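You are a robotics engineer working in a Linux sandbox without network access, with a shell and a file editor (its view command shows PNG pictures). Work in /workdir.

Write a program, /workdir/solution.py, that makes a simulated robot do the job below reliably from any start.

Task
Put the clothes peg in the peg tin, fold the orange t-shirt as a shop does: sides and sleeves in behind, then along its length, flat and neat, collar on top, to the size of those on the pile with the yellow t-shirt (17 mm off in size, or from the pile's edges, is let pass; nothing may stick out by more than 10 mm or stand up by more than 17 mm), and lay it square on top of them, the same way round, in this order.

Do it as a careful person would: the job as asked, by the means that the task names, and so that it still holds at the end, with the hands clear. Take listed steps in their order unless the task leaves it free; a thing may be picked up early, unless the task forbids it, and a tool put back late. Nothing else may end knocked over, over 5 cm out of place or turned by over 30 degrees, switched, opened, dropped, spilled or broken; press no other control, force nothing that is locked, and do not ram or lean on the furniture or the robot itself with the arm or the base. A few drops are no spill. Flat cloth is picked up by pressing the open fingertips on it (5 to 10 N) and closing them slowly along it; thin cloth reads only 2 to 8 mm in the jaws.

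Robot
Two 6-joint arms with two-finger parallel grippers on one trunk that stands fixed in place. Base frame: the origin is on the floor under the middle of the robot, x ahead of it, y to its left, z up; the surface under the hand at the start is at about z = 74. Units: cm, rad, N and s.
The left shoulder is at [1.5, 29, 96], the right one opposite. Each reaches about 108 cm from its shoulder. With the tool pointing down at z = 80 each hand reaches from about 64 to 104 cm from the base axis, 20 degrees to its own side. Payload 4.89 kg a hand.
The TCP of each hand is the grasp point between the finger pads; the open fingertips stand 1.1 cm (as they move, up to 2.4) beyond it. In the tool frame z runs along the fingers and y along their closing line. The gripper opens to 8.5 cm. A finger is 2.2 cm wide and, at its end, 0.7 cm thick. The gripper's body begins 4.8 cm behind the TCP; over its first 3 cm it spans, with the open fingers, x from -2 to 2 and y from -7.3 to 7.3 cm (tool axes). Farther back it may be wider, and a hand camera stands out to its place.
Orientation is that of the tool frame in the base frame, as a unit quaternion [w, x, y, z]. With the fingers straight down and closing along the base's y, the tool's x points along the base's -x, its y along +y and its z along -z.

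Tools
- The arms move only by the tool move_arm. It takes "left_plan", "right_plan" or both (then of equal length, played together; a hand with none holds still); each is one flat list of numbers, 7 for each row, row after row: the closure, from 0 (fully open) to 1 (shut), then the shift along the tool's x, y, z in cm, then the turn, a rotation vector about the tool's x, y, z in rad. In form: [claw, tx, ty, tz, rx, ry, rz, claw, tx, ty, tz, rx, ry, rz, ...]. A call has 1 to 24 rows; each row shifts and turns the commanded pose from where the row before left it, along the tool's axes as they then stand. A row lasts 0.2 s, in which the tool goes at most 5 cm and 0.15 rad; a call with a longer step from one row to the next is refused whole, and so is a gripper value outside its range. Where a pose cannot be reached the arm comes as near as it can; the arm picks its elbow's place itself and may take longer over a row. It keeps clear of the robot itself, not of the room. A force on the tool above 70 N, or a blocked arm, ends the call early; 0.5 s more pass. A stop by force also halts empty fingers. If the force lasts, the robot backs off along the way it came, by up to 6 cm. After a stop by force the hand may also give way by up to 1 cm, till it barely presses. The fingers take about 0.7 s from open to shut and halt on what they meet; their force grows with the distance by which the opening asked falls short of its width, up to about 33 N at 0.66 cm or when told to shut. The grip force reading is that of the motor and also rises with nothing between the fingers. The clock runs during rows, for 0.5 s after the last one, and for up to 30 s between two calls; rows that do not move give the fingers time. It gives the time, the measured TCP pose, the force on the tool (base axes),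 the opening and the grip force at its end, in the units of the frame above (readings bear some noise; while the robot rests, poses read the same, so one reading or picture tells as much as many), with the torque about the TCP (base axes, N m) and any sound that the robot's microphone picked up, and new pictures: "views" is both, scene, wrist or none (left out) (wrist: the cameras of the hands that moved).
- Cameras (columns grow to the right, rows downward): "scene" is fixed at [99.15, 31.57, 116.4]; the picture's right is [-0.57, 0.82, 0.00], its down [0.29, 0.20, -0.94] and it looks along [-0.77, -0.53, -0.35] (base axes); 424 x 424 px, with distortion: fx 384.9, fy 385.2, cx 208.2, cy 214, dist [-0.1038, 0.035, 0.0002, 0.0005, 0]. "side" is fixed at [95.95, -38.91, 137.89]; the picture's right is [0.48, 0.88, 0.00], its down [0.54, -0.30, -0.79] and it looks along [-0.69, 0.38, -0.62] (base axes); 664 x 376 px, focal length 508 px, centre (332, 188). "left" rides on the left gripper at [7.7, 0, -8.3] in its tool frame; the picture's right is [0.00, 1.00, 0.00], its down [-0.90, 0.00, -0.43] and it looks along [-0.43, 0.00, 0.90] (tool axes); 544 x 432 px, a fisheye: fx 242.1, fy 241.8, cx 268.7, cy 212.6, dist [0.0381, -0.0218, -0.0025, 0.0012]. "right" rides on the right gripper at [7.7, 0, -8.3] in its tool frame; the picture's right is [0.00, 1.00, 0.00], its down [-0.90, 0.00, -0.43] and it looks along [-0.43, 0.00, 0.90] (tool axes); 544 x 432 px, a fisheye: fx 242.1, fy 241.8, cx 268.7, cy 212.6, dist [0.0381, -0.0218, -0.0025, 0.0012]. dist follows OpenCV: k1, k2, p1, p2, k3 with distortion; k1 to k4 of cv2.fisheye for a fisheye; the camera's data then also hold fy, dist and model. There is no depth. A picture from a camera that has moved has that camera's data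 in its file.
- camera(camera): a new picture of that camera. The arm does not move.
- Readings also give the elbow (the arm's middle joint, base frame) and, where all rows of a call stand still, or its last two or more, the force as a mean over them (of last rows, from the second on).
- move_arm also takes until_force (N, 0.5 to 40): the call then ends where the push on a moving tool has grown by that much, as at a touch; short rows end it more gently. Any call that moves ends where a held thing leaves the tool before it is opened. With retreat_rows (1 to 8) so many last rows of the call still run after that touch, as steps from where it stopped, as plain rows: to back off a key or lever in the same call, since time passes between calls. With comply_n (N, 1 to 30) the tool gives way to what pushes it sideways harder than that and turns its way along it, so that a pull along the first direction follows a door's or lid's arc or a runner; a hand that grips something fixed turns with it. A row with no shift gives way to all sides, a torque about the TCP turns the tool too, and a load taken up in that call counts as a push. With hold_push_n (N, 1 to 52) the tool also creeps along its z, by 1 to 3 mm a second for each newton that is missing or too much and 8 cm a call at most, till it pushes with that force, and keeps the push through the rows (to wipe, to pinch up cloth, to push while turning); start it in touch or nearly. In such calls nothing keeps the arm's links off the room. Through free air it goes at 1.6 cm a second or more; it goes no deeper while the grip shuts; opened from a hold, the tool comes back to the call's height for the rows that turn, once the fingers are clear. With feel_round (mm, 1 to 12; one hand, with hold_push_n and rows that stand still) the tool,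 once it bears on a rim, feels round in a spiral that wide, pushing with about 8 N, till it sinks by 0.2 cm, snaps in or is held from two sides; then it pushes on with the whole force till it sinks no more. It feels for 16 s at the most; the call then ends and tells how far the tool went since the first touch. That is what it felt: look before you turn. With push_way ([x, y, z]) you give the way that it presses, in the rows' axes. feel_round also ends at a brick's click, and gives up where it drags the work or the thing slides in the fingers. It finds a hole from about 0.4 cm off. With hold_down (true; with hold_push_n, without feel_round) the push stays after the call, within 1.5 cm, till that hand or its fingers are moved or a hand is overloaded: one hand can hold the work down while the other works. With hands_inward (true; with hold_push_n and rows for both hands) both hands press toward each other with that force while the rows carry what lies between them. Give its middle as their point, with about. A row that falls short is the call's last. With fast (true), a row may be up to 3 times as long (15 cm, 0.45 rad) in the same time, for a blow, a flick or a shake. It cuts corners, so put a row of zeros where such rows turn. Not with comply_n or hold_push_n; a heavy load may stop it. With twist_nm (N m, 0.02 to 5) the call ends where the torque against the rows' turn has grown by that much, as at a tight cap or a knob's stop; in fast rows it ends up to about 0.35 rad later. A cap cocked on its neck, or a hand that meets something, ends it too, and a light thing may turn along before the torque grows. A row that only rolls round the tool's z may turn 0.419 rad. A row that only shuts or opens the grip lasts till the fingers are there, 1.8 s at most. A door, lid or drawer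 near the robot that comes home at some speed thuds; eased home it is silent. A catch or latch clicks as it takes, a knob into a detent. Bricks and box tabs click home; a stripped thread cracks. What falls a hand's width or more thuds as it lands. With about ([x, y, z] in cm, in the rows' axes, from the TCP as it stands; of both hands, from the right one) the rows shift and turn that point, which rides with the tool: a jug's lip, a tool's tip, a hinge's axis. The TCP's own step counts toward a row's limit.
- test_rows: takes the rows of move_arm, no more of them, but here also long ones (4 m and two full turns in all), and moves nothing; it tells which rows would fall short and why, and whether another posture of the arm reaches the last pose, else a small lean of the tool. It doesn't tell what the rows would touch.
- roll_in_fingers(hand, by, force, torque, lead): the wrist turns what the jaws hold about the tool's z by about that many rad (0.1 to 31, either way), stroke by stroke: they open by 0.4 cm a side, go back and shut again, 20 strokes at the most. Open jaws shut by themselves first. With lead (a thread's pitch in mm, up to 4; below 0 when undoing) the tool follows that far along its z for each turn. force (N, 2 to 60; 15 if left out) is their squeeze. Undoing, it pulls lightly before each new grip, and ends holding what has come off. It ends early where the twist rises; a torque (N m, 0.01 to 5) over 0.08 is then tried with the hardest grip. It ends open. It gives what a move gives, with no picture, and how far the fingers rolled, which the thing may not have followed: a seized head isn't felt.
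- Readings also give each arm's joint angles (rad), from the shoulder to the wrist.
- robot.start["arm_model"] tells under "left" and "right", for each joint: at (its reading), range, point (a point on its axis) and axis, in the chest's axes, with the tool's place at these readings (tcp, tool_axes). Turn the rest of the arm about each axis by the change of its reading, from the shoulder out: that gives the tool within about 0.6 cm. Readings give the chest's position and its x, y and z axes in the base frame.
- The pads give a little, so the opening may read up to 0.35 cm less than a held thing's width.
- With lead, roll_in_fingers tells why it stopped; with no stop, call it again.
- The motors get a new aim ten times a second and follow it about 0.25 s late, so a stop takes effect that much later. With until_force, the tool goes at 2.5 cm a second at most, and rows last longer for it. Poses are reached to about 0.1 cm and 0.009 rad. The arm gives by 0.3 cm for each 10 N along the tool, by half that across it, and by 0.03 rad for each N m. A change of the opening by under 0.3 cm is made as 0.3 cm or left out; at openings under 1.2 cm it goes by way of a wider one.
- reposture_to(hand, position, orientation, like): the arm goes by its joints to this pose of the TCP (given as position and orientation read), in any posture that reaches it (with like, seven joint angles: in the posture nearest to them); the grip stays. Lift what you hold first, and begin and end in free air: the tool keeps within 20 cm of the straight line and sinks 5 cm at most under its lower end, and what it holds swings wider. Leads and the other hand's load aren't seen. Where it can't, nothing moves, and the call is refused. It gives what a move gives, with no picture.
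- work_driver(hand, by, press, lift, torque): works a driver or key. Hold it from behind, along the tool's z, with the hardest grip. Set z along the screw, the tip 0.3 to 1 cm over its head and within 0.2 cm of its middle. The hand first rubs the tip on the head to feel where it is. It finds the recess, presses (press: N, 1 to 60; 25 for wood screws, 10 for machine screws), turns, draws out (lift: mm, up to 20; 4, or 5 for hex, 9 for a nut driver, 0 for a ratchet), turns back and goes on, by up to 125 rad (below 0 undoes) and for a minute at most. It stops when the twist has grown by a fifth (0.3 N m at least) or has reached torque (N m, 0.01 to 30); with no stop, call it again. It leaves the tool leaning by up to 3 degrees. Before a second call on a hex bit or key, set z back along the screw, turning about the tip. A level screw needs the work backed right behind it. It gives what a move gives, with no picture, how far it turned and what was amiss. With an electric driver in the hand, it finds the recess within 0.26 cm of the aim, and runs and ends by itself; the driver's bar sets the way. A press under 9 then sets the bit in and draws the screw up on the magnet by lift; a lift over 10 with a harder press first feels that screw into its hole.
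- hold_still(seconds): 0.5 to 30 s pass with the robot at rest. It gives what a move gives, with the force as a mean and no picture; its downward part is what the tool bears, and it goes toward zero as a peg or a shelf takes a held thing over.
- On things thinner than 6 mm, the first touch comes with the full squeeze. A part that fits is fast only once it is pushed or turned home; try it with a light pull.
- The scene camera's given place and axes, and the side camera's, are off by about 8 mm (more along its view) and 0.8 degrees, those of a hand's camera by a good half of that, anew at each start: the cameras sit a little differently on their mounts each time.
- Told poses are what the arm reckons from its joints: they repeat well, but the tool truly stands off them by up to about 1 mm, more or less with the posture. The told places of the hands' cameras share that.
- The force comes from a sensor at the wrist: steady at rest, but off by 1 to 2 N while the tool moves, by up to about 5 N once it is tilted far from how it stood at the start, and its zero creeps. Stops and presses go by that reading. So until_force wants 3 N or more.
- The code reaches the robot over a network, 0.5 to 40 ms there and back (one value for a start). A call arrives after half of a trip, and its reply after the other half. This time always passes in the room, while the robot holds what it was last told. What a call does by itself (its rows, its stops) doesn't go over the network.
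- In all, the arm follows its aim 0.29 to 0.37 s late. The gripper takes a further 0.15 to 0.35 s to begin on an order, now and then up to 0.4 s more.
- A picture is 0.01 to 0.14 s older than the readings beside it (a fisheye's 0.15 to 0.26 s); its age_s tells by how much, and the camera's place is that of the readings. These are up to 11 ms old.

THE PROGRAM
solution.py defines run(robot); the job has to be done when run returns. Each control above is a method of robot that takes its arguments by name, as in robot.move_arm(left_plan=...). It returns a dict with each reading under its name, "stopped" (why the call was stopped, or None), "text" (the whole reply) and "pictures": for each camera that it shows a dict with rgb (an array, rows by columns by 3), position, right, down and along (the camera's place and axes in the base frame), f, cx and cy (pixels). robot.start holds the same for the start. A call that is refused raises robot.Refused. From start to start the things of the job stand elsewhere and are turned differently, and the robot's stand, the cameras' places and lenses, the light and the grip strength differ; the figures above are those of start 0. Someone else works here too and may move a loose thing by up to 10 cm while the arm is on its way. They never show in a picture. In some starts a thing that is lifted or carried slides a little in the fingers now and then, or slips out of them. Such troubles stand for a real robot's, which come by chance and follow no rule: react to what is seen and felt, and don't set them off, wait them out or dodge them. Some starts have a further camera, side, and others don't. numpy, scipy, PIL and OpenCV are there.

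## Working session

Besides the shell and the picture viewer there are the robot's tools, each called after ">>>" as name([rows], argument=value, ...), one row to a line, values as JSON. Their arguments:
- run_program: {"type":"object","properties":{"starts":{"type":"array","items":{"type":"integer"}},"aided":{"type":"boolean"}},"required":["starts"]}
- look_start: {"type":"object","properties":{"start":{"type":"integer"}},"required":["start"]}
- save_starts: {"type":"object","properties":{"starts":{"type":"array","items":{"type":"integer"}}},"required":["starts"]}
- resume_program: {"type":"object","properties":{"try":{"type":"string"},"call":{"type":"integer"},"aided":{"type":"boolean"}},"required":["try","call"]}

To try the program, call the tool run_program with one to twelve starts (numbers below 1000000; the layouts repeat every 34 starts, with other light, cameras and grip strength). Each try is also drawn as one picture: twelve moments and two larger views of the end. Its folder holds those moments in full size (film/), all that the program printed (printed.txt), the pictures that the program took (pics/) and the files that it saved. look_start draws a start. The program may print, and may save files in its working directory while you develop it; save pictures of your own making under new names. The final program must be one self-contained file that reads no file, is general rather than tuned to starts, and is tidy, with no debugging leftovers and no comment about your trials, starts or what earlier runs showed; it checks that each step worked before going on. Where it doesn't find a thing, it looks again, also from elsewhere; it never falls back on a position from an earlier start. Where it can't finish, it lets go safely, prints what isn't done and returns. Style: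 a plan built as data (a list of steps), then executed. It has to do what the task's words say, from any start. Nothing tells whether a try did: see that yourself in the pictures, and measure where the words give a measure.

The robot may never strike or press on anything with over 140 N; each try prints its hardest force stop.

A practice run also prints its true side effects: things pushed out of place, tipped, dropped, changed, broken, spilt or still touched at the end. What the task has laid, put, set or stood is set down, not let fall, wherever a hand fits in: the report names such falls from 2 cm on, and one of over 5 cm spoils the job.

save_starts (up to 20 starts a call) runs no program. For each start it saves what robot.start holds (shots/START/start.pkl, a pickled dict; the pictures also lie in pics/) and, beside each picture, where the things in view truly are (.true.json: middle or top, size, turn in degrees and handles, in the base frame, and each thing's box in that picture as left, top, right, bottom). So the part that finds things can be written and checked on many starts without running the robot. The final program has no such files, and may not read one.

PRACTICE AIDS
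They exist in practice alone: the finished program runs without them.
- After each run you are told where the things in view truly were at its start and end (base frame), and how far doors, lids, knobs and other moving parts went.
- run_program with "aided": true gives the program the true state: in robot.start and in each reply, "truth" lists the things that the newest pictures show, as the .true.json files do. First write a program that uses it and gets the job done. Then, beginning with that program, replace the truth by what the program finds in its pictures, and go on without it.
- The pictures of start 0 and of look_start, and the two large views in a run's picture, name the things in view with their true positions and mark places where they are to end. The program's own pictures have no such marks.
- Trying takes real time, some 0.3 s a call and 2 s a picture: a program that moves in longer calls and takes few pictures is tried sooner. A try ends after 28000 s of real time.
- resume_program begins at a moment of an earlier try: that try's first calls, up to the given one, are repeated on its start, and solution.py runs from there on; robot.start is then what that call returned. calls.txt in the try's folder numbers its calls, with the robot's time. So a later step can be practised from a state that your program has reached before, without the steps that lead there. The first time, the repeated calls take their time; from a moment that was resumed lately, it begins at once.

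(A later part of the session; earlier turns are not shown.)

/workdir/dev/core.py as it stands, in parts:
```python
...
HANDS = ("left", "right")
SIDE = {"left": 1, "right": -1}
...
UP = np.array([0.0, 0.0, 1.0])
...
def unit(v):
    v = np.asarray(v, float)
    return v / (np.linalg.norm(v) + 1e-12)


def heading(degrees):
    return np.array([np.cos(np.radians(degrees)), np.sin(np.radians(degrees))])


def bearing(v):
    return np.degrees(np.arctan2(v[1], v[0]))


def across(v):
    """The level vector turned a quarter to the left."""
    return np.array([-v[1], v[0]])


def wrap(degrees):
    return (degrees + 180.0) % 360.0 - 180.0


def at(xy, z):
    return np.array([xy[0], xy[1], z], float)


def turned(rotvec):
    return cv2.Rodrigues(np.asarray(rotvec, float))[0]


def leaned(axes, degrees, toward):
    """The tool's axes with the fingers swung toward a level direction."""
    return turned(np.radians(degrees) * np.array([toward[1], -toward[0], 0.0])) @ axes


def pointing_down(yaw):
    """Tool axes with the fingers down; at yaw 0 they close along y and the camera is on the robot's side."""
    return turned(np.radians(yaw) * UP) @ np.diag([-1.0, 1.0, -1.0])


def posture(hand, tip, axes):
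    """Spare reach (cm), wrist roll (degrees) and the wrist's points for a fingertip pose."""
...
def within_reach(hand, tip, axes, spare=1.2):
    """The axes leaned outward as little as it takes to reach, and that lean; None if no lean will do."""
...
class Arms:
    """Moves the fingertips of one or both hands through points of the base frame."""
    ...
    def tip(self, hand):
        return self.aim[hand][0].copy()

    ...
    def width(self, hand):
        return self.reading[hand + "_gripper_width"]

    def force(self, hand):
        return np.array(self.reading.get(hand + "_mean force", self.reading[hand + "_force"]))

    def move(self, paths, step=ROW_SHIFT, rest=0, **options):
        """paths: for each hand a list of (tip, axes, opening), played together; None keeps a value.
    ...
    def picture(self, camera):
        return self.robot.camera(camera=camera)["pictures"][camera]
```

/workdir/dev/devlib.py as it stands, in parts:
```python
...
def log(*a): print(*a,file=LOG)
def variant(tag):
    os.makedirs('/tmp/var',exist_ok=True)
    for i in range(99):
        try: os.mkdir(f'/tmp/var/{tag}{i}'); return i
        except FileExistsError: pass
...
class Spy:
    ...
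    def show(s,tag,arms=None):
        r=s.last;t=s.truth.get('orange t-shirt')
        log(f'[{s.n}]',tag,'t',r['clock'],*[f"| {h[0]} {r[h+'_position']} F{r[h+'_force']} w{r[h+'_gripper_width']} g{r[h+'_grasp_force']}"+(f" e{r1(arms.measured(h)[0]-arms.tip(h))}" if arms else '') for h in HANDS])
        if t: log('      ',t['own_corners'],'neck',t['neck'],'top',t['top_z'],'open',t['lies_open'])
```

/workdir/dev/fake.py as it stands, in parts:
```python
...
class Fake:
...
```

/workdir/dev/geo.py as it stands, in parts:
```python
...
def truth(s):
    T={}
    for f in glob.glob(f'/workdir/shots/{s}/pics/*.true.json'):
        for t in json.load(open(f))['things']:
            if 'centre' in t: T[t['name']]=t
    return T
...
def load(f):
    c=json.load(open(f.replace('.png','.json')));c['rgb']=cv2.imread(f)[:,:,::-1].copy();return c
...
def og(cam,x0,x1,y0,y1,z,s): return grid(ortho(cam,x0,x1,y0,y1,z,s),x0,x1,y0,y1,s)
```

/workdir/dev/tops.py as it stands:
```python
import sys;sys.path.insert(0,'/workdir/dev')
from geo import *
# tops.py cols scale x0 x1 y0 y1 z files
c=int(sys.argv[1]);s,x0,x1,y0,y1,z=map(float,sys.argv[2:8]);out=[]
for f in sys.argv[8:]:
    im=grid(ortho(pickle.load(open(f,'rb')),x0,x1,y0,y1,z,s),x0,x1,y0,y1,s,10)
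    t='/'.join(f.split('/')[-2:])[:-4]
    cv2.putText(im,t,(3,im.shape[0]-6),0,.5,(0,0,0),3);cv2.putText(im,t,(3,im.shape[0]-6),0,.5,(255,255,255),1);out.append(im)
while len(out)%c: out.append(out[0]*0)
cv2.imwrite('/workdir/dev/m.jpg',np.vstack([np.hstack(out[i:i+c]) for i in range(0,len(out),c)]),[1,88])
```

```bash
cd /workdir; cat > dev/prim.py <<'E'

TABLE = 74.0


def pinch_axes(hand, xy, closing, near=None, least_lean=None):
    """Tool axes to pinch at a spot: the fingers close level, as nearly along `closing` as the reach lets them."""
    best = None
    for swerve in (0, 15, -15, 30, -30, 45, -45):
        for flip in (90, -90):
            upright = pointing_down(bearing(closing) + flip + swerve)
            for lean in range(-30, 61, 5):
                axes = leaned(upright, lean, -upright[:2, 0] * -1)
                if least_lean is not None and axes[:2, 2] @ unit(least_lean) < np.linalg.norm(least_lean):
                    continue
                spare, roll, _ = posture(hand, at(xy, TABLE), axes)
                if spare < 2 or abs(roll) > 160:
                    continue
                cost = abs(lean) + 1.5 * abs(swerve) + 0.1 * abs(roll)
                if near is not None:
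                    cost += 0.3 * abs(wrap(bearing(upright[:2, 0]) - bearing(near[:2, 0])))
                if best is None or cost < best[0]:
                    best = (cost, axes)
    return best and best[1]


def pinch(A, S, spots, opening=2.6, push=4.5, thick=0.2):
    centre, zero = {}, {}
    for h, (anchor, outward, axes) in spots.items():
        sweep = axes[:2, 1] * np.sign(axes[:2, 1] @ outward)
        slant = np.linalg.norm(axes[:2, 2])
        centre[h] = at(anchor + sweep * opening / 2 + unit(axes[:2, 2]) * min(0.8, 3 * slant), TABLE + thick + 1.1 * slant), sweep
    A.move({h: [(centre[h][0] + 8 * UP, spots[h][2], opening), (centre[h][0] + 3.5 * UP,)] for h in spots}, rest=1)
    zero = {h: A.force(h)[2] for h in spots}
    A.move({h: [(centre[h][0] - 0.1 * UP,)] for h in spots}, step=0.5, until_force=6)
    for _ in range(14):
        felt = {h: A.force(h)[2] - zero[h] for h in spots}
        log('   press', {h[0]: (round(float(felt[h]), 1), round(float(A.tip(h)[2]), 2)) for h in felt})
        if all(abs(f - push) < 1.8 for f in felt.values()):
            break
        A.move({h: [(A.tip(h) + UP * (-0.25 if felt[h] < 1 else min((felt[h] - push) / 28, 0.5)),)] for h in spots}, rest=1)
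    rise = 0.03 * opening + 0.004 * opening ** 2
    A.move({h: [(A.tip(h) + at(-centre[h][1] * (opening - 0.3) / 2 * s, rise * s), None, opening * (1 - s)) for s in (.25, .5, .75, 1)] for h in spots}, rest=2)
    for _ in range(4):
        weak = [h for h in spots if A.reading[h + "_grasp_force"] < 22]
        if not weak:
            break
        log('   weak', [(h[0], A.width(h), A.reading[h + "_grasp_force"]) for h in weak])
        A.move({h: [(A.tip(h) + 0.08 * UP,)] for h in weak}, rest=1)
    S.show('pinched', A)


def let_go(A, brush, opening=2.6):
    A.move({h: [(None, None, opening)] for h in brush})
    A.move({h: [(A.tip(h) + b,), (A.tip(h) + b + 7 * UP,)] for h, b in brush.items()}, step=3)


def reach(h, tip, R):
    r = within_reach(h, np.asarray(tip, float), R, 2.0)[0]
    if r is None: log('UNREACH', h, tip); return R
    return r
def W(h, xy, z, R, o=None): return (at(xy, z), reach(h, at(xy, z), R), o)
def upright(R): return pointing_down(bearing(R[:2, 1]) - 90)
def chain(*ws): return {h: [w[h] for w in ws] for h in ws[0]}
def look(A, S, tag, xy=(62, -32), z=108):
    p = {'right': [(at(xy, z), leaned(pointing_down(0), -10, [1, 0]), 8.5)]}
    if A.tip('left')[1] < 7: p['left'] = [W('left', (52, 8), 100, pointing_down(-20), 2.5)]
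    A.move(p, rest=1)
    S.tag = tag; A.picture('right'); S.show('look ' + tag)
def T(S):
    t = S.truth['orange t-shirt']; return np.array(t['own_corners'])[:, :2], np.array(t['neck'])[:2]
E
cat > dev/e5.py <<'E'
def flaps(A,S,V):
    HW=9.5;h='right'
    def fold(p,side,out=None,w=2.6):
        out=side*v if out is None else out
        d=(p-n)@v*side-HW;q=p-side*v*(2*d-V.get('short',.3))
        R=pinch_axes(h,p,out,A.axes(h));pinch(A,S,{h:(p,out,R)},w)
        R0=upright(R);R1=pointing_down(2*bearing(v)-bearing(R0[:2,1])-90)
        pts=[W(h,(p+q)/2+(p-q)/2*np.cos(a),74.6+V['arc']*d*np.sin(a),R0 if k<2 else R1) for k,a in enumerate(np.radians([35,65,95,125,155]))]
        pts.append(W(h,q,74.9,R1))
        A.move({h:pts},step=3,rest=1);S.show('over',A);let_go(A,{h:at(-side*v*V['brush'],0)})
    for side in(1,-1):
        oc,n=T(S);hem=(oc[0]+oc[1])/2
        if side==1: u=unit(n-hem);v=across(u);n0=n
        cuff=max(oc[2:],key=lambda c:(c-n)@v*side);corner=max(oc[:2],key=lambda c:(c-n)@v*side)
        fold(corner+u*V['hu']-side*v*2.0,side)
        if side==1: look(A,S,'corner')
        oc,_=T(S);cuff=max(oc[2:],key=lambda c:(c-n)@v*side)
        cd=unit(-u*7.8-side*v*3);co=unit(side*v*7.8-u*3)
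        if V['cuff']>0: fold(cuff+cd*V['cuff']-co*2.0,side,co)
        else: fold(n+u*V['su']+side*v*V['sv'],side,w=3.)
        look(A,S,'flap')
    return n,u,v
def hemfold(A,S,V,n,u,v):
    oc,n=T(S);s=np.mean([(c-n)@u for c in oc[:2]]);vl=v*np.sign(v[1]);b=2.2
    hs=HANDS if V['two'] else ['right'];half=6.0*V['two'];sp={}
    for h in hs:
        p=n+u*(s+b)+SIDE[h]*vl*half;sp[h]=(p,-u,pinch_axes(h,p,u,None,-SIDE[h]*vl*.25 if V['two'] else None))
    pinch(A,S,sp,3.,thick=.4 if V['two'] else .2)
    m=np.mean([A.tip(h)[:2] for h in hs],0);off={h:A.tip(h)[:2]-m for h in hs}
    q=n+u*(-.5-b);d=np.linalg.norm(q-m)/2;Rs={h:leaned(upright(sp[h][2]),15*V['two'],-SIDE[h]*vl) for h in hs}
    P=lambda c,z:{h:W(h,c+off[h],z,Rs[h]) for h in hs}
    A.move(chain(*[P((m+q)/2+(m-q)/2*np.cos(a),75.5+V['arc2']*d*np.sin(a)) for a in np.radians([30,60,90,120,150])],P(q,75.8)),step=3.5,rest=1);S.show('hemfold',A)
    let_go(A,{h:at(u*2.5,0) for h in hs});look(A,S,'stack',(56,-32),100)
    oc,n=T(S);s2=np.mean([(c-n)@u for c in oc[:2]])
    return n+u*((s+s2)/2+.5)
def transfer(A,S,V,f,u,v):
    t=S.truth['folded yellow t-shirt'];g=heading(t['yaw']+90);c=np.array(t['centre'][:2])-g*.5;vl=v*np.sign(v[1]);b=V['b3'];two=V['two3']
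    hs=HANDS if two else ['right'];sp={};half=6*two
    for h in hs:
        p=f+u*b+SIDE[h]*vl*half;sp[h]=(p,-u,pinch_axes(h,p,u,None,-SIDE[h]*vl*.25 if two else None))
    pinch(A,S,sp,b+1.5,thick=.5)
    if two: half=np.linalg.norm((A.tip('left')-A.tip('right'))[:2])/2
    def P(m,d,z,tilt):
        return {h:W(h,m+SIDE[h]*across(d)*half,z,leaned(leaned(turned(UP*np.radians(wrap(bearing(d)-bearing(-u))))@upright(sp[h][2]),15*two,-SIDE[h]*across(d)),tilt,d)) for h in hs}
    A.move(chain(P(f+u*5,-u,81,0),P(f+u*14,-u,92,0),P(f+u*18,-u,101,0)),step=3)
    A.move(chain(P(c+g*12,g,102,V['t3']/3)),step=3,rest=2);S.tag='carry';A.picture('scene');A.picture('side');S.show('over',A)
    A.move(chain(P(c+g*10,g,98,V['t3']/3),P(c+g*0,g,88,V['t3']*.7),P(c-g*(11.2-b),g,79.3,V['t3'])),step=2.5,rest=1);S.show('laid',A)
    let_go(A,{h:at(-g*3.5,.3) for h in hs},2.6)
    A.move({'left':[W('left',c+[-2,0],104,leaned(pointing_down(0),-10,[1,0]),8.5)],'right':[W('right',(55,-30),100,pointing_down(0))]},rest=1);S.tag='end';A.picture('left');A.picture('scene');A.picture('side');S.show('end',A);log(S.truth['orange t-shirt']);log(S.truth['folded yellow t-shirt'])
VAR=[dict(arc=.7,brush=2.5,hu=1.6,cuff=1.6,two=1,arc2=.6,two3=1,b3=2.5,t3=0),
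dict(arc=.7,brush=2.5,hu=1.6,cuff=4,two=0,arc2=.6,two3=0,b3=2.5,t3=0),
dict(arc=.7,brush=2.5,hu=1.6,cuff=0,su=-7.,sv=16.5,two=1,arc2=.8,two3=0,b3=3,t3=45),
dict(arc=.45,brush=0,hu=4,cuff=1.6,two=0,arc2=.8,two3=1,b3=3,t3=45)]
def run(robot):
    k=variant('e5');V=VAR[k%4];log('variant',k,V,time.time());print('variant',k)
    S=Spy(robot);A=Arms(S);A.picture('right')
    n,u,v=flaps(A,S,V);f=hemfold(A,S,V,n,u,v);transfer(A,S,V,f,u,v);log(time.time())
E
cat dev/core.py dev/devlib.py dev/prim.py dev/e5.py > solution.py
cat > /tmp/dry.py <<'E'
import sys,pickle,os;sys.path[:0]=['/workdir','/workdir/dev'];os.chdir('/tmp');open('log.txt','w')
import solution as s,fake
tr=list(pickle.load(open('/tmp/v/02/p04_hemlay_r.pkl','rb'))['truth'].values())
for k in range(4):
    s.variant=lambda t:k
    f=fake.Fake(0,tr);s.run(f);print(f.t)
E
python3 /tmp/dry.py; grep UNR /tmp/log.txt; python3 - <<'E'
import sys,os;sys.path[:0]=['/workdir'];os.chdir('/tmp')
import solution as s,numpy as np
for h,xy,cl,ll in[('right',(100,-32),(0,1),None),('left',(80,-26),(1,0),np.array([0,-.25])),('right',(80,-38),(1,0),np.array([0,.25])),('right',(100,-32),(1,0),None)]:
    print(s.pinch_axes(h,np.array(xy),np.array(cl),None,ll).round(2).T.tolist())
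E
```

```text
variant 0
117.20000000000006
variant 1
109.80000000000004
variant 2
112.90000000000006
variant 3
112.70000000000005
[[-0.98, 0.0, -0.17], [0.0, 1.0, 0.0], [0.17, 0.0, -0.98]]
[[-0.0, -0.77, 0.64], [-1.0, 0.0, -0.0], [-0.0, -0.64, -0.77]]
[[-0.0, 0.97, 0.26], [1.0, 0.0, -0.0], [-0.0, 0.26, -0.97]]
[[-0.22, -0.84, -0.5], [-0.97, 0.26, 0.0], [0.13, 0.48, -0.87]]
```

>>> resume_program(try="007_start204", call=32, aided=true)

```text
start 204: the program ran to its end; ended at 183 s after 68 calls; force stops 0; side effects: none; picture: runs/008_start204/film.png
truly, at the start (base frame, cm): clothes peg middle [47.6, -8.5, 74.8], turned 168.0 degrees; peg tin top [45.9, 9.2, 74.4], turned -91.0 degrees; orange t-shirt middle [53.7, -20.2, 77.2], its own corners (two of the hem, then the upper outer ends) [[46.0, -22.1, 74.1], [53.0, -20.0, 74.1], [60.3, -29.0, 74.1], [47.0, -13.6, 74.1]], the middle of its top edge [62.4, -21.0, 74.5], 20% lying open; folded yellow t-shirt middle [76.4, 3.6, 77.1], turned -66.0 degrees; folded blue t-shirt middle [77.2, 4.3, 75.0], turned -69.0 degrees; peg tin middle [45.9, 9.2, 76.0], turned -91.0 degrees; mug middle [70.0, 38.0, 80.7], turned -70.0 degrees; kettle switch middle [84.3, 37.3, 79.8], turned to 0.0 degrees (shut 0.0, open 14.0)
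truly, at the end (base frame, cm): clothes peg middle [45.9, 9.2, 75.2], turned -179.0 degrees; peg tin top [45.9, 9.2, 74.4], turned -91.0 degrees; orange t-shirt middle [74.7, 3.9, 79.1], its own corners (two of the hem, then the upper outer ends) [[76.0, 19.3, 74.2], [85.5, -1.9, 78.8], [79.7, 3.9, 79.7], [76.6, 6.5, 78.7]], the middle of its top edge [85.8, 8.2, 78.3], 36% lying open; folded yellow t-shirt middle [76.4, 3.6, 77.1], turned -66.0 degrees; folded blue t-shirt middle [77.2, 4.3, 75.0], turned -69.0 degrees; peg tin middle [45.9, 9.2, 76.0], turned -91.0 degrees; miniature television middle [73.5, -61.0, 76.7], turned -86.0 degrees; kettle switch middle [84.3, 37.3, 79.8], turned to 0.0 degrees (shut 0.0, open 14.0); mug middle [70.0, 38.0, 80.7], turned -70.0 degrees; kettle lid middle [94.0, 42.5, 97.5], turned to -0.0 degrees (shut 0.0, open 82.0)
truly, parts that move: kettle switch turns from 0 (shut) to 14 (open) degrees: 0 at the start, 0 to 0 on the way, 0 at the end; kettle lid turns from 0 (shut) to 82 (open) degrees: -0 at the start, -0 to -0 on the way, -0 at the end
variant 0
```

>>> resume_program(try="007_start204", call=32, aided=true)

```text
start 204: the program ran to its end; ended at 177 s after 64 calls; force stops 0; side effects: none; picture: runs/009_start204/film.png
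truly, at the start (base frame, cm): clothes peg middle [47.6, -8.5, 74.8], turned 168.0 degrees; peg tin top [45.9, 9.2, 74.4], turned -91.0 degrees; orange t-shirt middle [53.7, -20.2, 77.2], its own corners (two of the hem, then the upper outer ends) [[46.0, -22.1, 74.1], [53.0, -20.0, 74.1], [60.3, -29.0, 74.1], [47.0, -13.6, 74.1]], the middle of its top edge [62.4, -21.0, 74.5], 20% lying open; folded yellow t-shirt middle [76.4, 3.6, 77.1], turned -66.0 degrees; folded blue t-shirt middle [77.2, 4.3, 75.0], turned -69.0 degrees; peg tin middle [45.9, 9.2, 76.0], turned -91.0 degrees; mug middle [70.0, 38.0, 80.7], turned -70.0 degrees; kettle switch middle [84.3, 37.3, 79.8], turned to 0.0 degrees (shut 0.0, open 14.0)
truly, at the end (base frame, cm): clothes peg middle [45.9, 9.2, 75.2], turned -179.0 degrees; peg tin top [45.9, 9.2, 74.4], turned -91.0 degrees; orange t-shirt middle [80.7, 1.3, 79.7], its own corners (two of the hem, then the upper outer ends) [[75.4, 2.3, 79.6], [75.4, 2.7, 81.2], [85.5, -0.7, 79.5], [81.6, -0.4, 79.6]], the middle of its top edge [76.9, -6.9, 77.7], 26% lying open; folded yellow t-shirt middle [76.5, 3.6, 77.1], turned -66.0 degrees; folded blue t-shirt middle [77.2, 4.3, 75.0], turned -69.0 degrees; peg tin middle [45.9, 9.2, 76.0], turned -91.0 degrees; kettle switch middle [84.3, 37.3, 79.8], turned to 0.0 degrees (shut 0.0, open 14.0); miniature television middle [73.5, -61.0, 76.7], turned -86.0 degrees; mug middle [70.0, 38.0, 80.7], turned -70.0 degrees; kettle lid middle [94.0, 42.5, 97.5], turned to -0.0 degrees (shut 0.0, open 82.0)
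truly, parts that move: kettle switch turns from 0 (shut) to 14 (open) degrees: 0 at the start, 0 to 0 on the way, 0 at the end; kettle lid turns from 0 (shut) to 82 (open) degrees: -0 at the start, -0 to -0 on the way, -0 at the end
variant 1
```

```bash
cd /workdir; for d in runs/00[89]*; do echo $d; head -1 $d/log.txt; tail -1 $d/log.txt; done
```

```text
runs/008_start204
variant 0 {'arc': 0.7, 'brush': 2.5, 'hu': 1.6, 'cuff': 1.6, 'two': 1, 'arc2': 0.6, 'two3': 1, 'b3': 2.5, 't3': 0} 1798400534.9852185
1798401051.4420748
runs/009_start204
variant 1 {'arc': 0.7, 'brush': 2.5, 'hu': 1.6, 'cuff': 4, 'two': 0, 'arc2': 0.6, 'two3': 0, 'b3': 2.5, 't3': 0} 1798401094.7866457
1798401477.363556
```

```bash
cd /workdir; python3 dev/tops.py 4 6 32 92 -62 -2 74.5 runs/00[89]*/p0[2345]*_r.pkl; cp dev/m.jpg /tmp/a.jpg; python3 - <<'E'
import pickle,glob,cv2,numpy as np
rows=[]
for d in sorted(glob.glob('/workdir/runs/00[89]*')):
    fs=sorted(glob.glob(d+'/p*.pkl'))[5:]
    ims=[]
    for f in fs:
        im=pickle.load(open(f,'rb'))['rgb'][:,:,::-1];ims.append(cv2.resize(im,(int(im.shape[1]*230/im.shape[0]),230),interpolation=cv2.INTER_AREA))
    r=np.hstack(ims);rows.append(cv2.resize(r,(1440,int(230*1440/r.shape[1]))))
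cv2.imwrite('/workdir/dev/m.jpg',np.vstack([cv2.imread('/tmp/a.jpg')]+rows),[1,88])
E
grep -v "^     " runs/008*/log.txt | sed 's/F\[[^]]*\]//g' | cut -c1-170 | head -50
```

```text
variant 0 {'arc': 0.7, 'brush': 2.5, 'hu': 1.6, 'cuff': 1.6, 'two': 1, 'arc2': 0.6, 'two3': 1, 'b3': 2.5, 't3': 0} 1798400534.9852185
   press {'r': (2.8, 74.1)}
   weak [('r', 0.43, 9.9)]
   weak [('r', 0.43, 10.3)]
   weak [('r', 0.43, 10.0)]
   weak [('r', 0.43, 9.9)]
[8] pinched t 76.0 | l [51.95, 7.92, 102.43]  w2.57 g0.0 e[0.04, -0.03, 0.02] | r [79.5, -45.53, 76.92]  w0.43 g9.6 e[0.13, -0.06, -0.01]
[9] over t 78.1 | l [51.95, 7.93, 102.43]  w2.57 g0.2 e[0.04, -0.02, 0.02] | r [79.42, -37.94, 77.4]  w0.43 g10.2 e[0.11, -0.01, 0.1]
[13] look corner t 83.4 | l [51.93, 7.92, 102.45]  w2.57 g0.0 | r [62.4, -32.01, 110.32]  w8.5 g0.0
TXT 15 stopped in row 8 (right hand): the force on the tool changed by as much as was asked; the commanded pose now lies on the row's line, as far along as the tool got
   press {'r': (1.9, 74.25)}
   press {'r': (3.0, 74.16)}
   weak [('r', 0.31, 4.6)]
   weak [('r', 0.27, 4.5)]
   weak [('r', 0.27, 3.7)]
   weak [('r', 0.27, 3.5)]
[21] pinched t 96.7 | l [51.93, 7.92, 102.44]  w2.57 g0.0 e[0.02, -0.03, 0.03] | r [53.62, -51.55, 76.97]  w0.2 g36.7 e[0.02, -0.05, -0.01]
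[22] over t 100.5 | l [51.93, 7.93, 102.44]  w2.57 g0.0 e[0.02, -0.02, 0.03] | r [53.38, -32.35, 77.38]  w0.2 g36.3 e[0.09, -0.01, 0.08]
[26] look flap t 105.4 | l [51.93, 7.91, 102.44]  w2.57 g0.0 | r [62.41, -32.11, 110.44]  w8.5 g0.1
   press {'r': (1.2, 74.1)}
   press {'r': (2.6, 73.98)}
   press {'r': (4.7, 73.91)}
[31] pinched t 114.5 | l [51.93, 7.92, 102.45]  w2.57 g0.1 e[0.02, -0.03, 0.04] | r [80.57, -18.34, 76.65]  w0.23 g33.1 e[0.05, 0.03, 0.23]
[32] over t 116.6 | l [51.93, 7.91, 102.44]  w2.57 g0.0 e[0.02, -0.04, 0.03] | r [80.64, -26.36, 77.47]  w0.23 g33.5 e[0.06, -0.05, 0.17]
   press {'r': (2.9, 74.1)}
[37] pinched t 126.0 | l [51.93, 7.92, 102.44]  w2.57 g0.1 e[0.02, -0.03, 0.03] | r [53.6, -12.79, 76.79]  w0.23 g37.2 e[0.16, 0.01, 0.18]
[38] over t 129.9 | l [51.92, 7.92, 102.45]  w2.57 g0.0 e[0.01, -0.03, 0.04] | r [53.61, -32.33, 77.47]  w0.23 g36.6 e[0.06, 0.02, 0.17]
[42] look flap t 134.9 | l [51.93, 7.91, 102.44]  w2.57 g0.1 | r [62.35, -32.14, 110.41]  w8.5 g0.1
   press {'l': (0.0, 74.85), 'r': (0.9, 74.58)}
   press {'l': (0.6, 74.6), 'r': (4.1, 74.33)}
   press {'l': (3.7, 74.35), 'r': (4.1, 74.32)}
[47] pinched t 144.8 | l [79.19, -27.34, 76.7]  w0.27 g37.0 e[0.08, 0.0, 0.15] | r [79.29, -39.74, 76.99]  w0.35 g36.6 e[-0.02, -0.12, 0.23]
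[48] hemfold t 149.0 | l [42.79, -28.22, 78.18]  w0.27 g36.6 e[0.04, 0.0, 0.06] | r [42.59, -39.99, 78.24]  w0.35 g36.5 e[-0.05, -0.04, 0.12]
[52] look stack t 155.1 | l [51.99, 8.02, 102.37]  w2.61 g0.0 | r [56.29, -32.12, 102.48]  w8.5 g0.0
   press {'l': (2.0, 74.68), 'r': (3.7, 74.68)}
   press {'l': (2.2, 74.6), 'r': (4.2, 74.66)}
   press {'l': (3.2, 74.51), 'r': (4.9, 74.65)}
[57] pinched t 164.9 | l [57.7, -28.41, 77.16]  w0.35 g36.8 e[-0.02, -0.01, 0.15] | r [57.8, -40.2, 77.41]  w0.35 g37.2 e[-0.02, -0.11, 0.26]
[61] over t 173.5 | l [84.58, 13.61, 104.39]  w0.35 g37.1 e[0.06, 0.01, 0.07] | r [88.6, 2.28, 104.41]  w0.35 g36.6 e[0.05, -0.26, 0.26]
[62] laid t 177.4 | l [65.67, 5.25, 81.66]  w0.35 g37.3 e[0.05, 0.05, 0.04] | r [70.41, -5.73, 81.88]  w0.31 g36.6 e[0.04, -0.24, 0.26]
[68] end t 183.3 | l [74.31, 3.41, 106.38]  w8.5 g0.0 e[0.06, -0.05, 0.0] | r [54.95, -30.2, 102.48]  w2.65 g0.0 e[-0.05, -0.19, 0.08]
{'name': 'orange t-shirt', 'centre': [74.7, 3.9, 79.1], 'corners': [[61.7, 10.4, 77.7], [71.1, -8.4, 79.4], [88.7, -3.8, 79.4], [75.5, 20.3, 74.4]], 'top_z': 81.8, 'own_c
{'name': 'folded yellow t-shirt', 'centre': [76.4, 3.6, 77.1], 'size': [18.9, 22.9, 2.1], 'yaw': -66.0, 'tilt': 0, 'foot_top_z': [76.1, 78.2]}
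1798401051.4420748
```

View /workdir/dev/m.jpg

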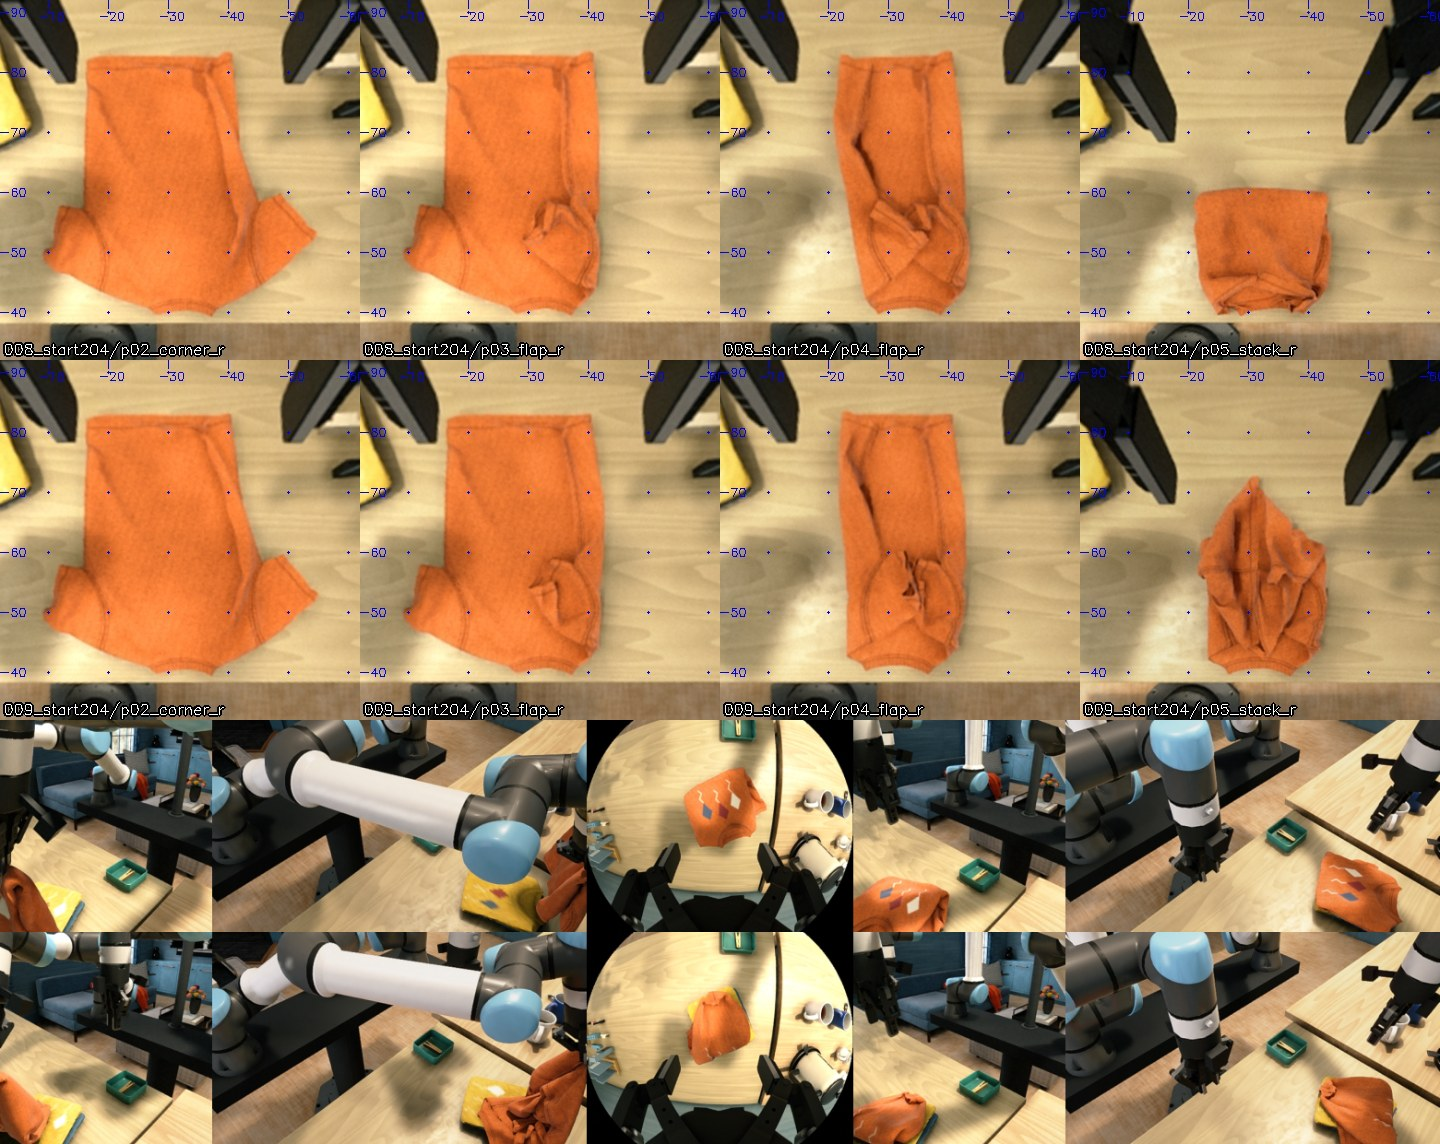

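```bash
cd /workdir; python3 - <<'E'
import sys;sys.path.insert(0,'dev')
from geo import *
L=lambda f:pickle.load(open(glob.glob(f)[0],'rb'))
a=og(L('runs/008*/p05*'),36,66,-47,-17,75.5,15)
b=og(L('runs/008*/p08*'),60,90,-10,20,79.5,15)
c=cv2.resize(L('runs/008*/p10*')['rgb'][196:376,300:620,::-1],None,fx=2.5,fy=2.5,interpolation=cv2.INTER_CUBIC)[:,130:690]
cv2.imwrite('dev/m.jpg',np.hstack([a,b,c]),[1,90])
E
```

```text
(no output)
```

View /workdir/dev/m.jpg

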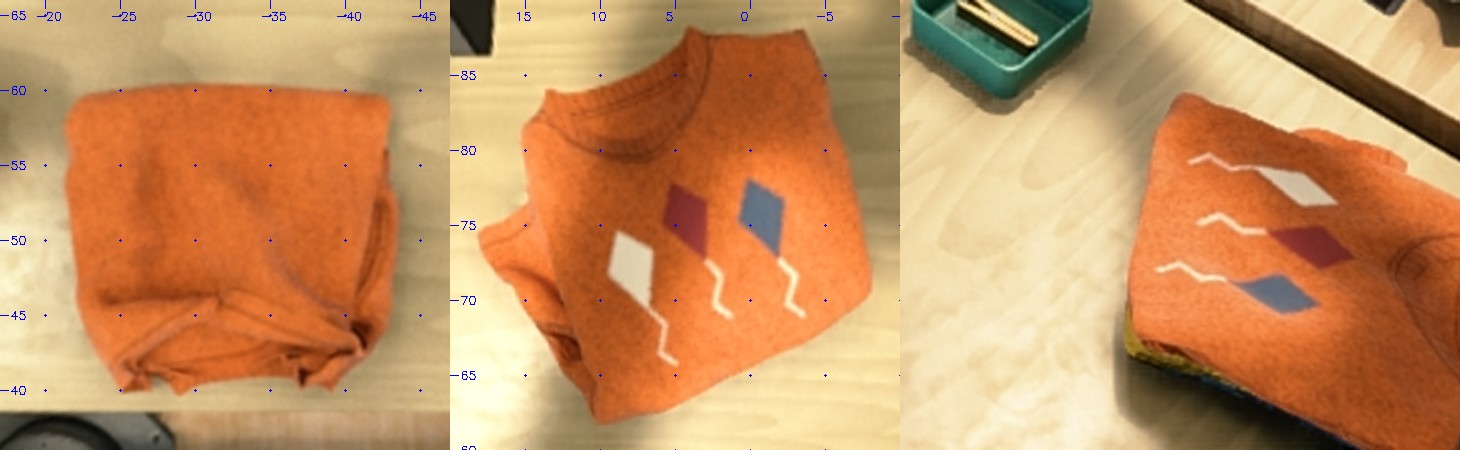

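```bash
cd /workdir; python3 - <<'E'
s=open('dev/prim.py').read()
a=s.index("    rise = 0.03");b=s.index("    S.show('pinched'")
s=s[:a]+'''    rise = 0.02 * opening + 0.006 * opening ** 2
    widths = [*np.linspace(opening, 1.3, max(2, round(opening / 0.8)))[1:], 0.0]
    A.move({h: [(A.tip(h) + (1 - w / opening) * at(-centre[h][1] * (opening - 0.3) / 2, rise), None, w) for w in widths] for h in spots}, rest=3)
'''+s[b:]
open('dev/prim.py','w').write(s)
E
cat > dev/e6.py <<'E'
def endlook(A,S,c):
    A.move({'left':[W('left',c+[-2,0],104,leaned(pointing_down(0),-10,[1,0]),8.5)],'right':[W('right',(55,-30),100,pointing_down(0))]},rest=1);S.tag='end';A.picture('left');A.picture('side');S.show('end',A);log(S.truth['orange t-shirt']);log(S.truth['folded yellow t-shirt'])
def transfer(A,S,V,e,u,v):
    """e: middle of the collar edge"""
    t=S.truth['folded yellow t-shirt'];g=heading(t['yaw']+90);c=np.array(t['centre'][:2])-g*.5;vl=v*np.sign(v[1]);b=V['b'];sp={}
    for h in HANDS:
        p=e-u*b+SIDE[h]*vl*V['half']
        sp[h]=(p,u,pinch_axes(h,p,u,None,-SIDE[h]*vl*.17)) if V['mode']=='x' else (p,SIDE[h]*vl,pointing_down(bearing(-u)))
    pinch(A,S,sp,V['w'],thick=.6)
    half=np.linalg.norm((A.tip('left')-A.tip('right'))[:2])/2+.2
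    def P(m,d,z,tilt):
        return {h:W(h,m+SIDE[h]*across(d)*half,z,leaned(turned(UP*np.radians(wrap(bearing(d)-bearing(-u))))@sp[h][2],tilt,d)) for h in HANDS}
    f=e-u*b;L=21.5-b
    A.move(chain(P(f-u*4,-u,81,0),P(f-u*12,-u,90,0),P(f-u*L,-u,82+L,0)),step=3)
    A.move(chain(P(c-g*14,g,81+L,0)),step=3,rest=2);S.tag='carry';A.picture('scene');S.show('over',A)
    A.move(chain(P(c-g*11.5,g,78.5+L,0),P(c+g*(8-b),g,82,V['t']*.8),P(c+g*(11.2-b),g,79.6,V['t'])),step=2.5,rest=1);S.show('laid',A)
    let_go(A,{h:at(g*V['brush'] if V['mode']=='x' else SIDE[h]*across(g)*2.5,0) for h in HANDS},2.6)
    endlook(A,S,c)
VAR=[dict(mode='x',b=4.2,half=6.8,w=5.,t=0,brush=5),dict(mode='y',b=5.,half=7,w=3.6,t=0)]
def run(robot):
    k=variant('e6');V=VAR[k%2];log('variant',k,V,time.time());print('variant',k)
    S=Spy(robot);A=Arms(S);A.picture('right')
    transfer(A,S,V,np.array([40.,-32.4]),np.array([-1.,0]),np.array([0,1.]));log(time.time())
E
cat dev/core.py dev/devlib.py dev/prim.py dev/e6.py > solution.py; python3 /tmp/dry.py; grep UNR /tmp/log.txt; sed -n 80,86p runs/008*/calls.txt; wc -l runs/008*/calls.txt; grep -n camera runs/008*/calls.txt
```

```text
variant 0
23.700000000000003
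variant 1
23.000000000000004
variant 2
23.700000000000003
variant 3
23.000000000000004
80 149.0 s move_arm
81 150.5 s move_arm
82 152.0 s move_arm
83 155.1 s move_arm
84 155.1 s camera
85 158.6 s move_arm
86 160.9 s move_arm
100 runs/008_start204/calls.txt
13:13 26.4 s camera
22:22 44.1 s camera
27:27 51.7 s camera
33:33 64.8 s camera
45:45 83.4 s camera
58:58 105.4 s camera
74:74 135.0 s camera
84:84 155.1 s camera
92:92 173.5 s camera
93:93 173.6 s camera
98:98 183.3 s camera
99:99 183.4 s camera
100:100 183.4 s camera
```

>>> resume_program(try="008_start204", call=83, aided=true)

```text
start 204: the program ran to its end; ended at 183 s after 16 calls; force stops 0; side effects: none; picture: runs/010_start204/film.png
truly, at the start (base frame, cm): clothes peg middle [47.6, -8.5, 74.8], turned 168.0 degrees; peg tin top [45.9, 9.2, 74.4], turned -91.0 degrees; orange t-shirt middle [53.7, -20.2, 77.2], its own corners (two of the hem, then the upper outer ends) [[46.0, -22.1, 74.1], [53.0, -20.0, 74.1], [60.3, -29.0, 74.1], [47.0, -13.6, 74.1]], the middle of its top edge [62.4, -21.0, 74.5], 20% lying open; folded yellow t-shirt middle [76.4, 3.6, 77.1], turned -66.0 degrees; folded blue t-shirt middle [77.2, 4.3, 75.0], turned -69.0 degrees; peg tin middle [45.9, 9.2, 76.0], turned -91.0 degrees; mug middle [70.0, 38.0, 80.7], turned -70.0 degrees; kettle switch middle [84.3, 37.3, 79.8], turned to 0.0 degrees (shut 0.0, open 14.0)
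truly, at the end (base frame, cm): clothes peg middle [45.9, 9.2, 75.2], turned -179.0 degrees; peg tin top [45.9, 9.2, 74.4], turned -91.0 degrees; orange t-shirt middle [67.3, -2.4, 76.8], its own corners (two of the hem, then the upper outer ends) [[82.1, 12.8, 80.8], [86.9, 3.5, 81.8], [59.9, -5.4, 75.6], [59.0, -7.6, 77.1]], the middle of its top edge [50.5, -12.6, 74.2], 55% lying open; folded yellow t-shirt middle [76.5, 3.6, 77.1], turned -66.0 degrees; folded blue t-shirt middle [77.2, 4.3, 75.0], turned -69.0 degrees; peg tin middle [45.9, 9.2, 76.0], turned -91.0 degrees; miniature television middle [73.5, -61.0, 76.7], turned -86.0 degrees; kettle switch middle [84.3, 37.3, 79.8], turned to 0.0 degrees (shut 0.0, open 14.0); mug middle [70.0, 38.0, 80.7], turned -70.0 degrees; kettle lid middle [94.0, 42.5, 97.5], turned to -0.0 degrees (shut 0.0, open 82.0)
truly, parts that move: kettle switch turns from 0 (shut) to 14 (open) degrees: 0 at the start, 0 to 0 on the way, 0 at the end; kettle lid turns from 0 (shut) to 82 (open) degrees: -0 at the start, -0 to -0 on the way, -0 at the end
variant 0
```

>>> resume_program(try="008_start204", call=83, aided=true)

```text
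start 204: the program ran to its end; ended at 181 s after 15 calls; force stops 0; side effects: none; picture: runs/011_start204/film.png
truly, at the start (base frame, cm): clothes peg middle [47.6, -8.5, 74.8], turned 168.0 degrees; peg tin top [45.9, 9.2, 74.4], turned -91.0 degrees; orange t-shirt middle [53.7, -20.2, 77.2], its own corners (two of the hem, then the upper outer ends) [[46.0, -22.1, 74.1], [53.0, -20.0, 74.1], [60.3, -29.0, 74.1], [47.0, -13.6, 74.1]], the middle of its top edge [62.4, -21.0, 74.5], 20% lying open; folded yellow t-shirt middle [76.4, 3.6, 77.1], turned -66.0 degrees; folded blue t-shirt middle [77.2, 4.3, 75.0], turned -69.0 degrees; peg tin middle [45.9, 9.2, 76.0], turned -91.0 degrees; mug middle [70.0, 38.0, 80.7], turned -70.0 degrees; kettle switch middle [84.3, 37.3, 79.8], turned to 0.0 degrees (shut 0.0, open 14.0)
truly, at the end (base frame, cm): clothes peg middle [45.9, 9.2, 75.2], turned -179.0 degrees; peg tin top [45.9, 9.2, 74.4], turned -91.0 degrees; orange t-shirt middle [77.6, 1.5, 79.8], its own corners (two of the hem, then the upper outer ends) [[73.0, 9.4, 80.8], [78.8, 0.8, 83.2], [76.5, 3.0, 79.6], [68.2, 4.0, 80.1]], the middle of its top edge [79.8, -9.5, 78.6], 29% lying open; folded yellow t-shirt middle [76.5, 3.6, 77.1], turned -66.0 degrees; folded blue t-shirt middle [77.2, 4.3, 75.0], turned -69.0 degrees; peg tin middle [45.9, 9.2, 76.0], turned -91.0 degrees; kettle switch middle [84.3, 37.3, 79.8], turned to 0.0 degrees (shut 0.0, open 14.0); miniature television middle [73.5, -61.0, 76.7], turned -86.0 degrees; mug middle [70.0, 38.0, 80.7], turned -70.0 degrees; kettle lid middle [94.0, 42.5, 97.5], turned to -0.0 degrees (shut 0.0, open 82.0)
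truly, parts that move: kettle switch turns from 0 (shut) to 14 (open) degrees: 0 at the start, 0 to 0 on the way, 0 at the end; kettle lid turns from 0 (shut) to 82 (open) degrees: -0 at the start, -0 to -0 on the way, -0 at the end
variant 1
```

```bash
cd /workdir; cat > dev/endv.py <<'E'
import sys;sys.path.insert(0,'/workdir/dev')
from geo import *
rows=[]
for d in sys.argv[1:]:
    L=lambda f:pickle.load(open(sorted(glob.glob(d+'/'+f))[-1],'rb'))
    b=og(L('p*end_l*'),60,93,-13,20,79.5,12)
    c=cv2.resize(L('p*end_s*')['rgb'][196:376,340:620,::-1],(616,396),interpolation=cv2.INTER_CUBIC)
    e=cv2.resize(L('p*carry_s*')['rgb'][212:,:212,::-1],(396,396))
    rows.append(np.hstack([b,c,e]))
cv2.imwrite('/workdir/dev/m.jpg',np.vstack(rows),[1,88])
E
python3 dev/endv.py runs/01[01]*; for d in runs/01[01]*; do grep -v "^     " $d/log.txt | sed 's/F\[[^]]*\]//g; s/e\[[^]]*\]//g' | cut -c1-200 | grep -v yellow; done
```

```text
variant 0 {'mode': 'x', 'b': 4.2, 'half': 6.8, 'w': 5.0, 't': 0, 'brush': 5} 1798401990.4114356
   press {'l': (0.2, 74.69), 'r': (1.9, 74.69)}
   press {'l': (0.8, 74.44), 'r': (2.5, 74.6)}
   press {'l': (2.3, 74.19), 'r': (2.9, 74.53)}
   press {'l': (3.7, 74.11), 'r': (4.5, 74.47)}
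[7] pinched t 167.2 | l [44.08, -25.71, 77.0]  w0.7 g24.8  | r [44.11, -39.13, 77.2]  w0.47 g36.8 
[10] over t 173.6 | l [60.41, 3.97, 100.72]  w0.66 g23.5  | r [65.96, -8.65, 100.69]  w0.47 g37.1 
[11] laid t 177.1 | l [79.52, 12.53, 82.05]  w0.66 g24.5  | r [85.17, -0.14, 82.01]  w0.47 g37.2 
TXT 13 right hand out of reach, approached as far as the arm can: row 2 (row 2: joint 3 at its end (1 is at the shoulder); short by 2.2 cm and 0.0 rad)
[16] end t 183.0 | l [74.19, 3.47, 106.37]  w8.5 g0.0  | r [55.06, -30.12, 102.35]  w2.61 g0.0 
{'name': 'orange t-shirt', 'centre': [67.3, -2.4, 76.8], 'corners': [[47.5, -5.2, 74.7], [55.4, -18.6, 74.7], [89.2, -0.9, 78.7], [82.3, 16.7, 78.5]], 'top_z': 81.8, 'own_corners': [[82.1, 12.8, 80.8]
1798402115.876645
variant 1 {'mode': 'y', 'b': 5.0, 'half': 7, 'w': 3.6, 't': 0} 1798402160.5457041
   press {'l': (2.5, 74.5), 'r': (5.7, 74.5)}
   press {'l': (2.5, 74.43), 'r': (5.0, 74.54)}
   press {'l': (3.4, 74.36), 'r': (5.4, 74.56)}
[6] pinched t 164.6 | l [45.02, -25.21, 77.07]  w0.35 g10.1  | r [45.1, -39.57, 77.24]  w0.39 g36.9 
[9] over t 171.0 | l [60.2, 4.41, 99.87]  w0.35 g9.1  | r [66.11, -9.05, 99.91]  w0.39 g36.7 
[10] laid t 174.3 | l [78.61, 12.61, 81.95]  w0.35 g9.5  | r [84.58, -0.84, 82.29]  w0.39 g37.0 
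[15] end t 180.4 | l [74.24, 3.43, 106.24]  w8.5 g0.1  | r [54.99, -29.99, 102.4]  w2.61 g0.0 
{'name': 'orange t-shirt', 'centre': [77.6, 1.5, 79.8], 'corners': [[66.5, 3.6, 81.6], [75.1, -11.4, 77.4], [87.7, -2.1, 79.1], [76.7, 17.3, 78.7]], 'top_z': 84.1, 'own_corners': [[73.0, 9.4, 80.8], [
1798402289.2754867
```

View /workdir/dev/m.jpg

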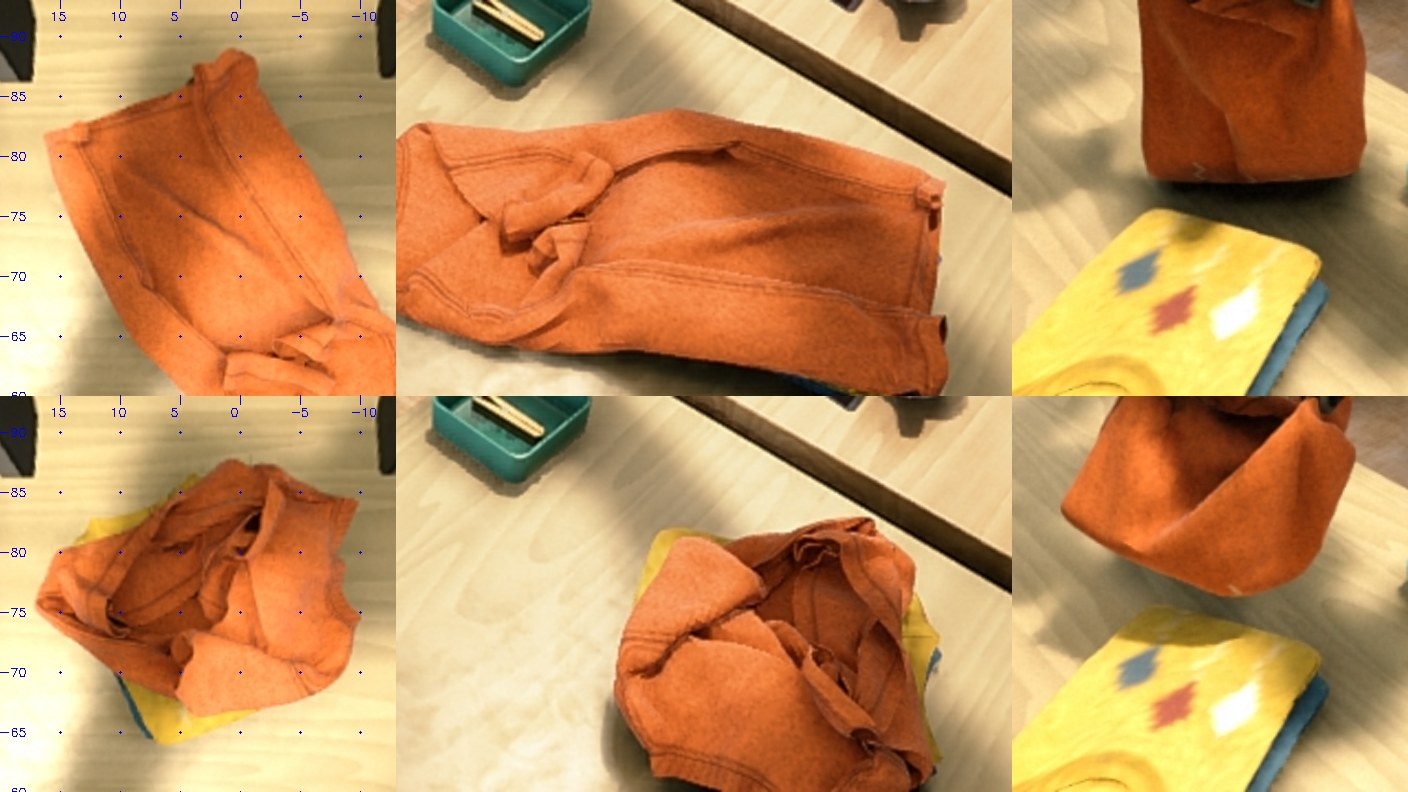

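```bash
cd /workdir; ls runs/008*/film; python3 - <<'E'
import sys;sys.path.insert(0,'dev')
from geo import *
L=lambda f:pickle.load(open(glob.glob(f)[0],'rb'))
a=cv2.resize(L('runs/008*/p06*')['rgb'][212:,:212,::-1],(424,424))
fs=sorted(glob.glob('runs/008*/film/*'));ims=[cv2.imread(f) for f in fs[-4:-2]]
cv2.imwrite('dev/m.jpg',np.hstack([a]+[cv2.resize(i,(i.shape[1]*424//i.shape[0],424)) for i in ims]),[1,88])
E
grep -A1 "over t 173\|laid\|stack" runs/008*/log.txt | grep "^      "
```

```text
00_0s.png
01_19s.png
02_32s.png
03_51s.png
04_65s.png
05_81s.png
06_92s.png
07_114s.png
08_130s.png
09_159s.png
10_174s.png
11_183s.png
       [[39.3, -26.4, 74.3], [40.5, -36.8, 76.2], [51.3, -32.5, 75.4], [49.4, -33.7, 76.3]] neck [40.0, -34.4, 74.2] top 78.6 open 0.3
       [[82.8, 18.8, 83.0], [88.7, 0.8, 81.9], [87.8, 7.9, 87.5], [85.7, 8.4, 91.4]] neck [88.8, 9.4, 81.6] top 103.9 open 0.1
       [[76.1, 19.3, 74.2], [85.2, -1.8, 79.1], [79.5, 3.8, 79.5], [76.5, 6.4, 78.8]] neck [85.8, 8.3, 78.3] top 82.4 open 0.33
```

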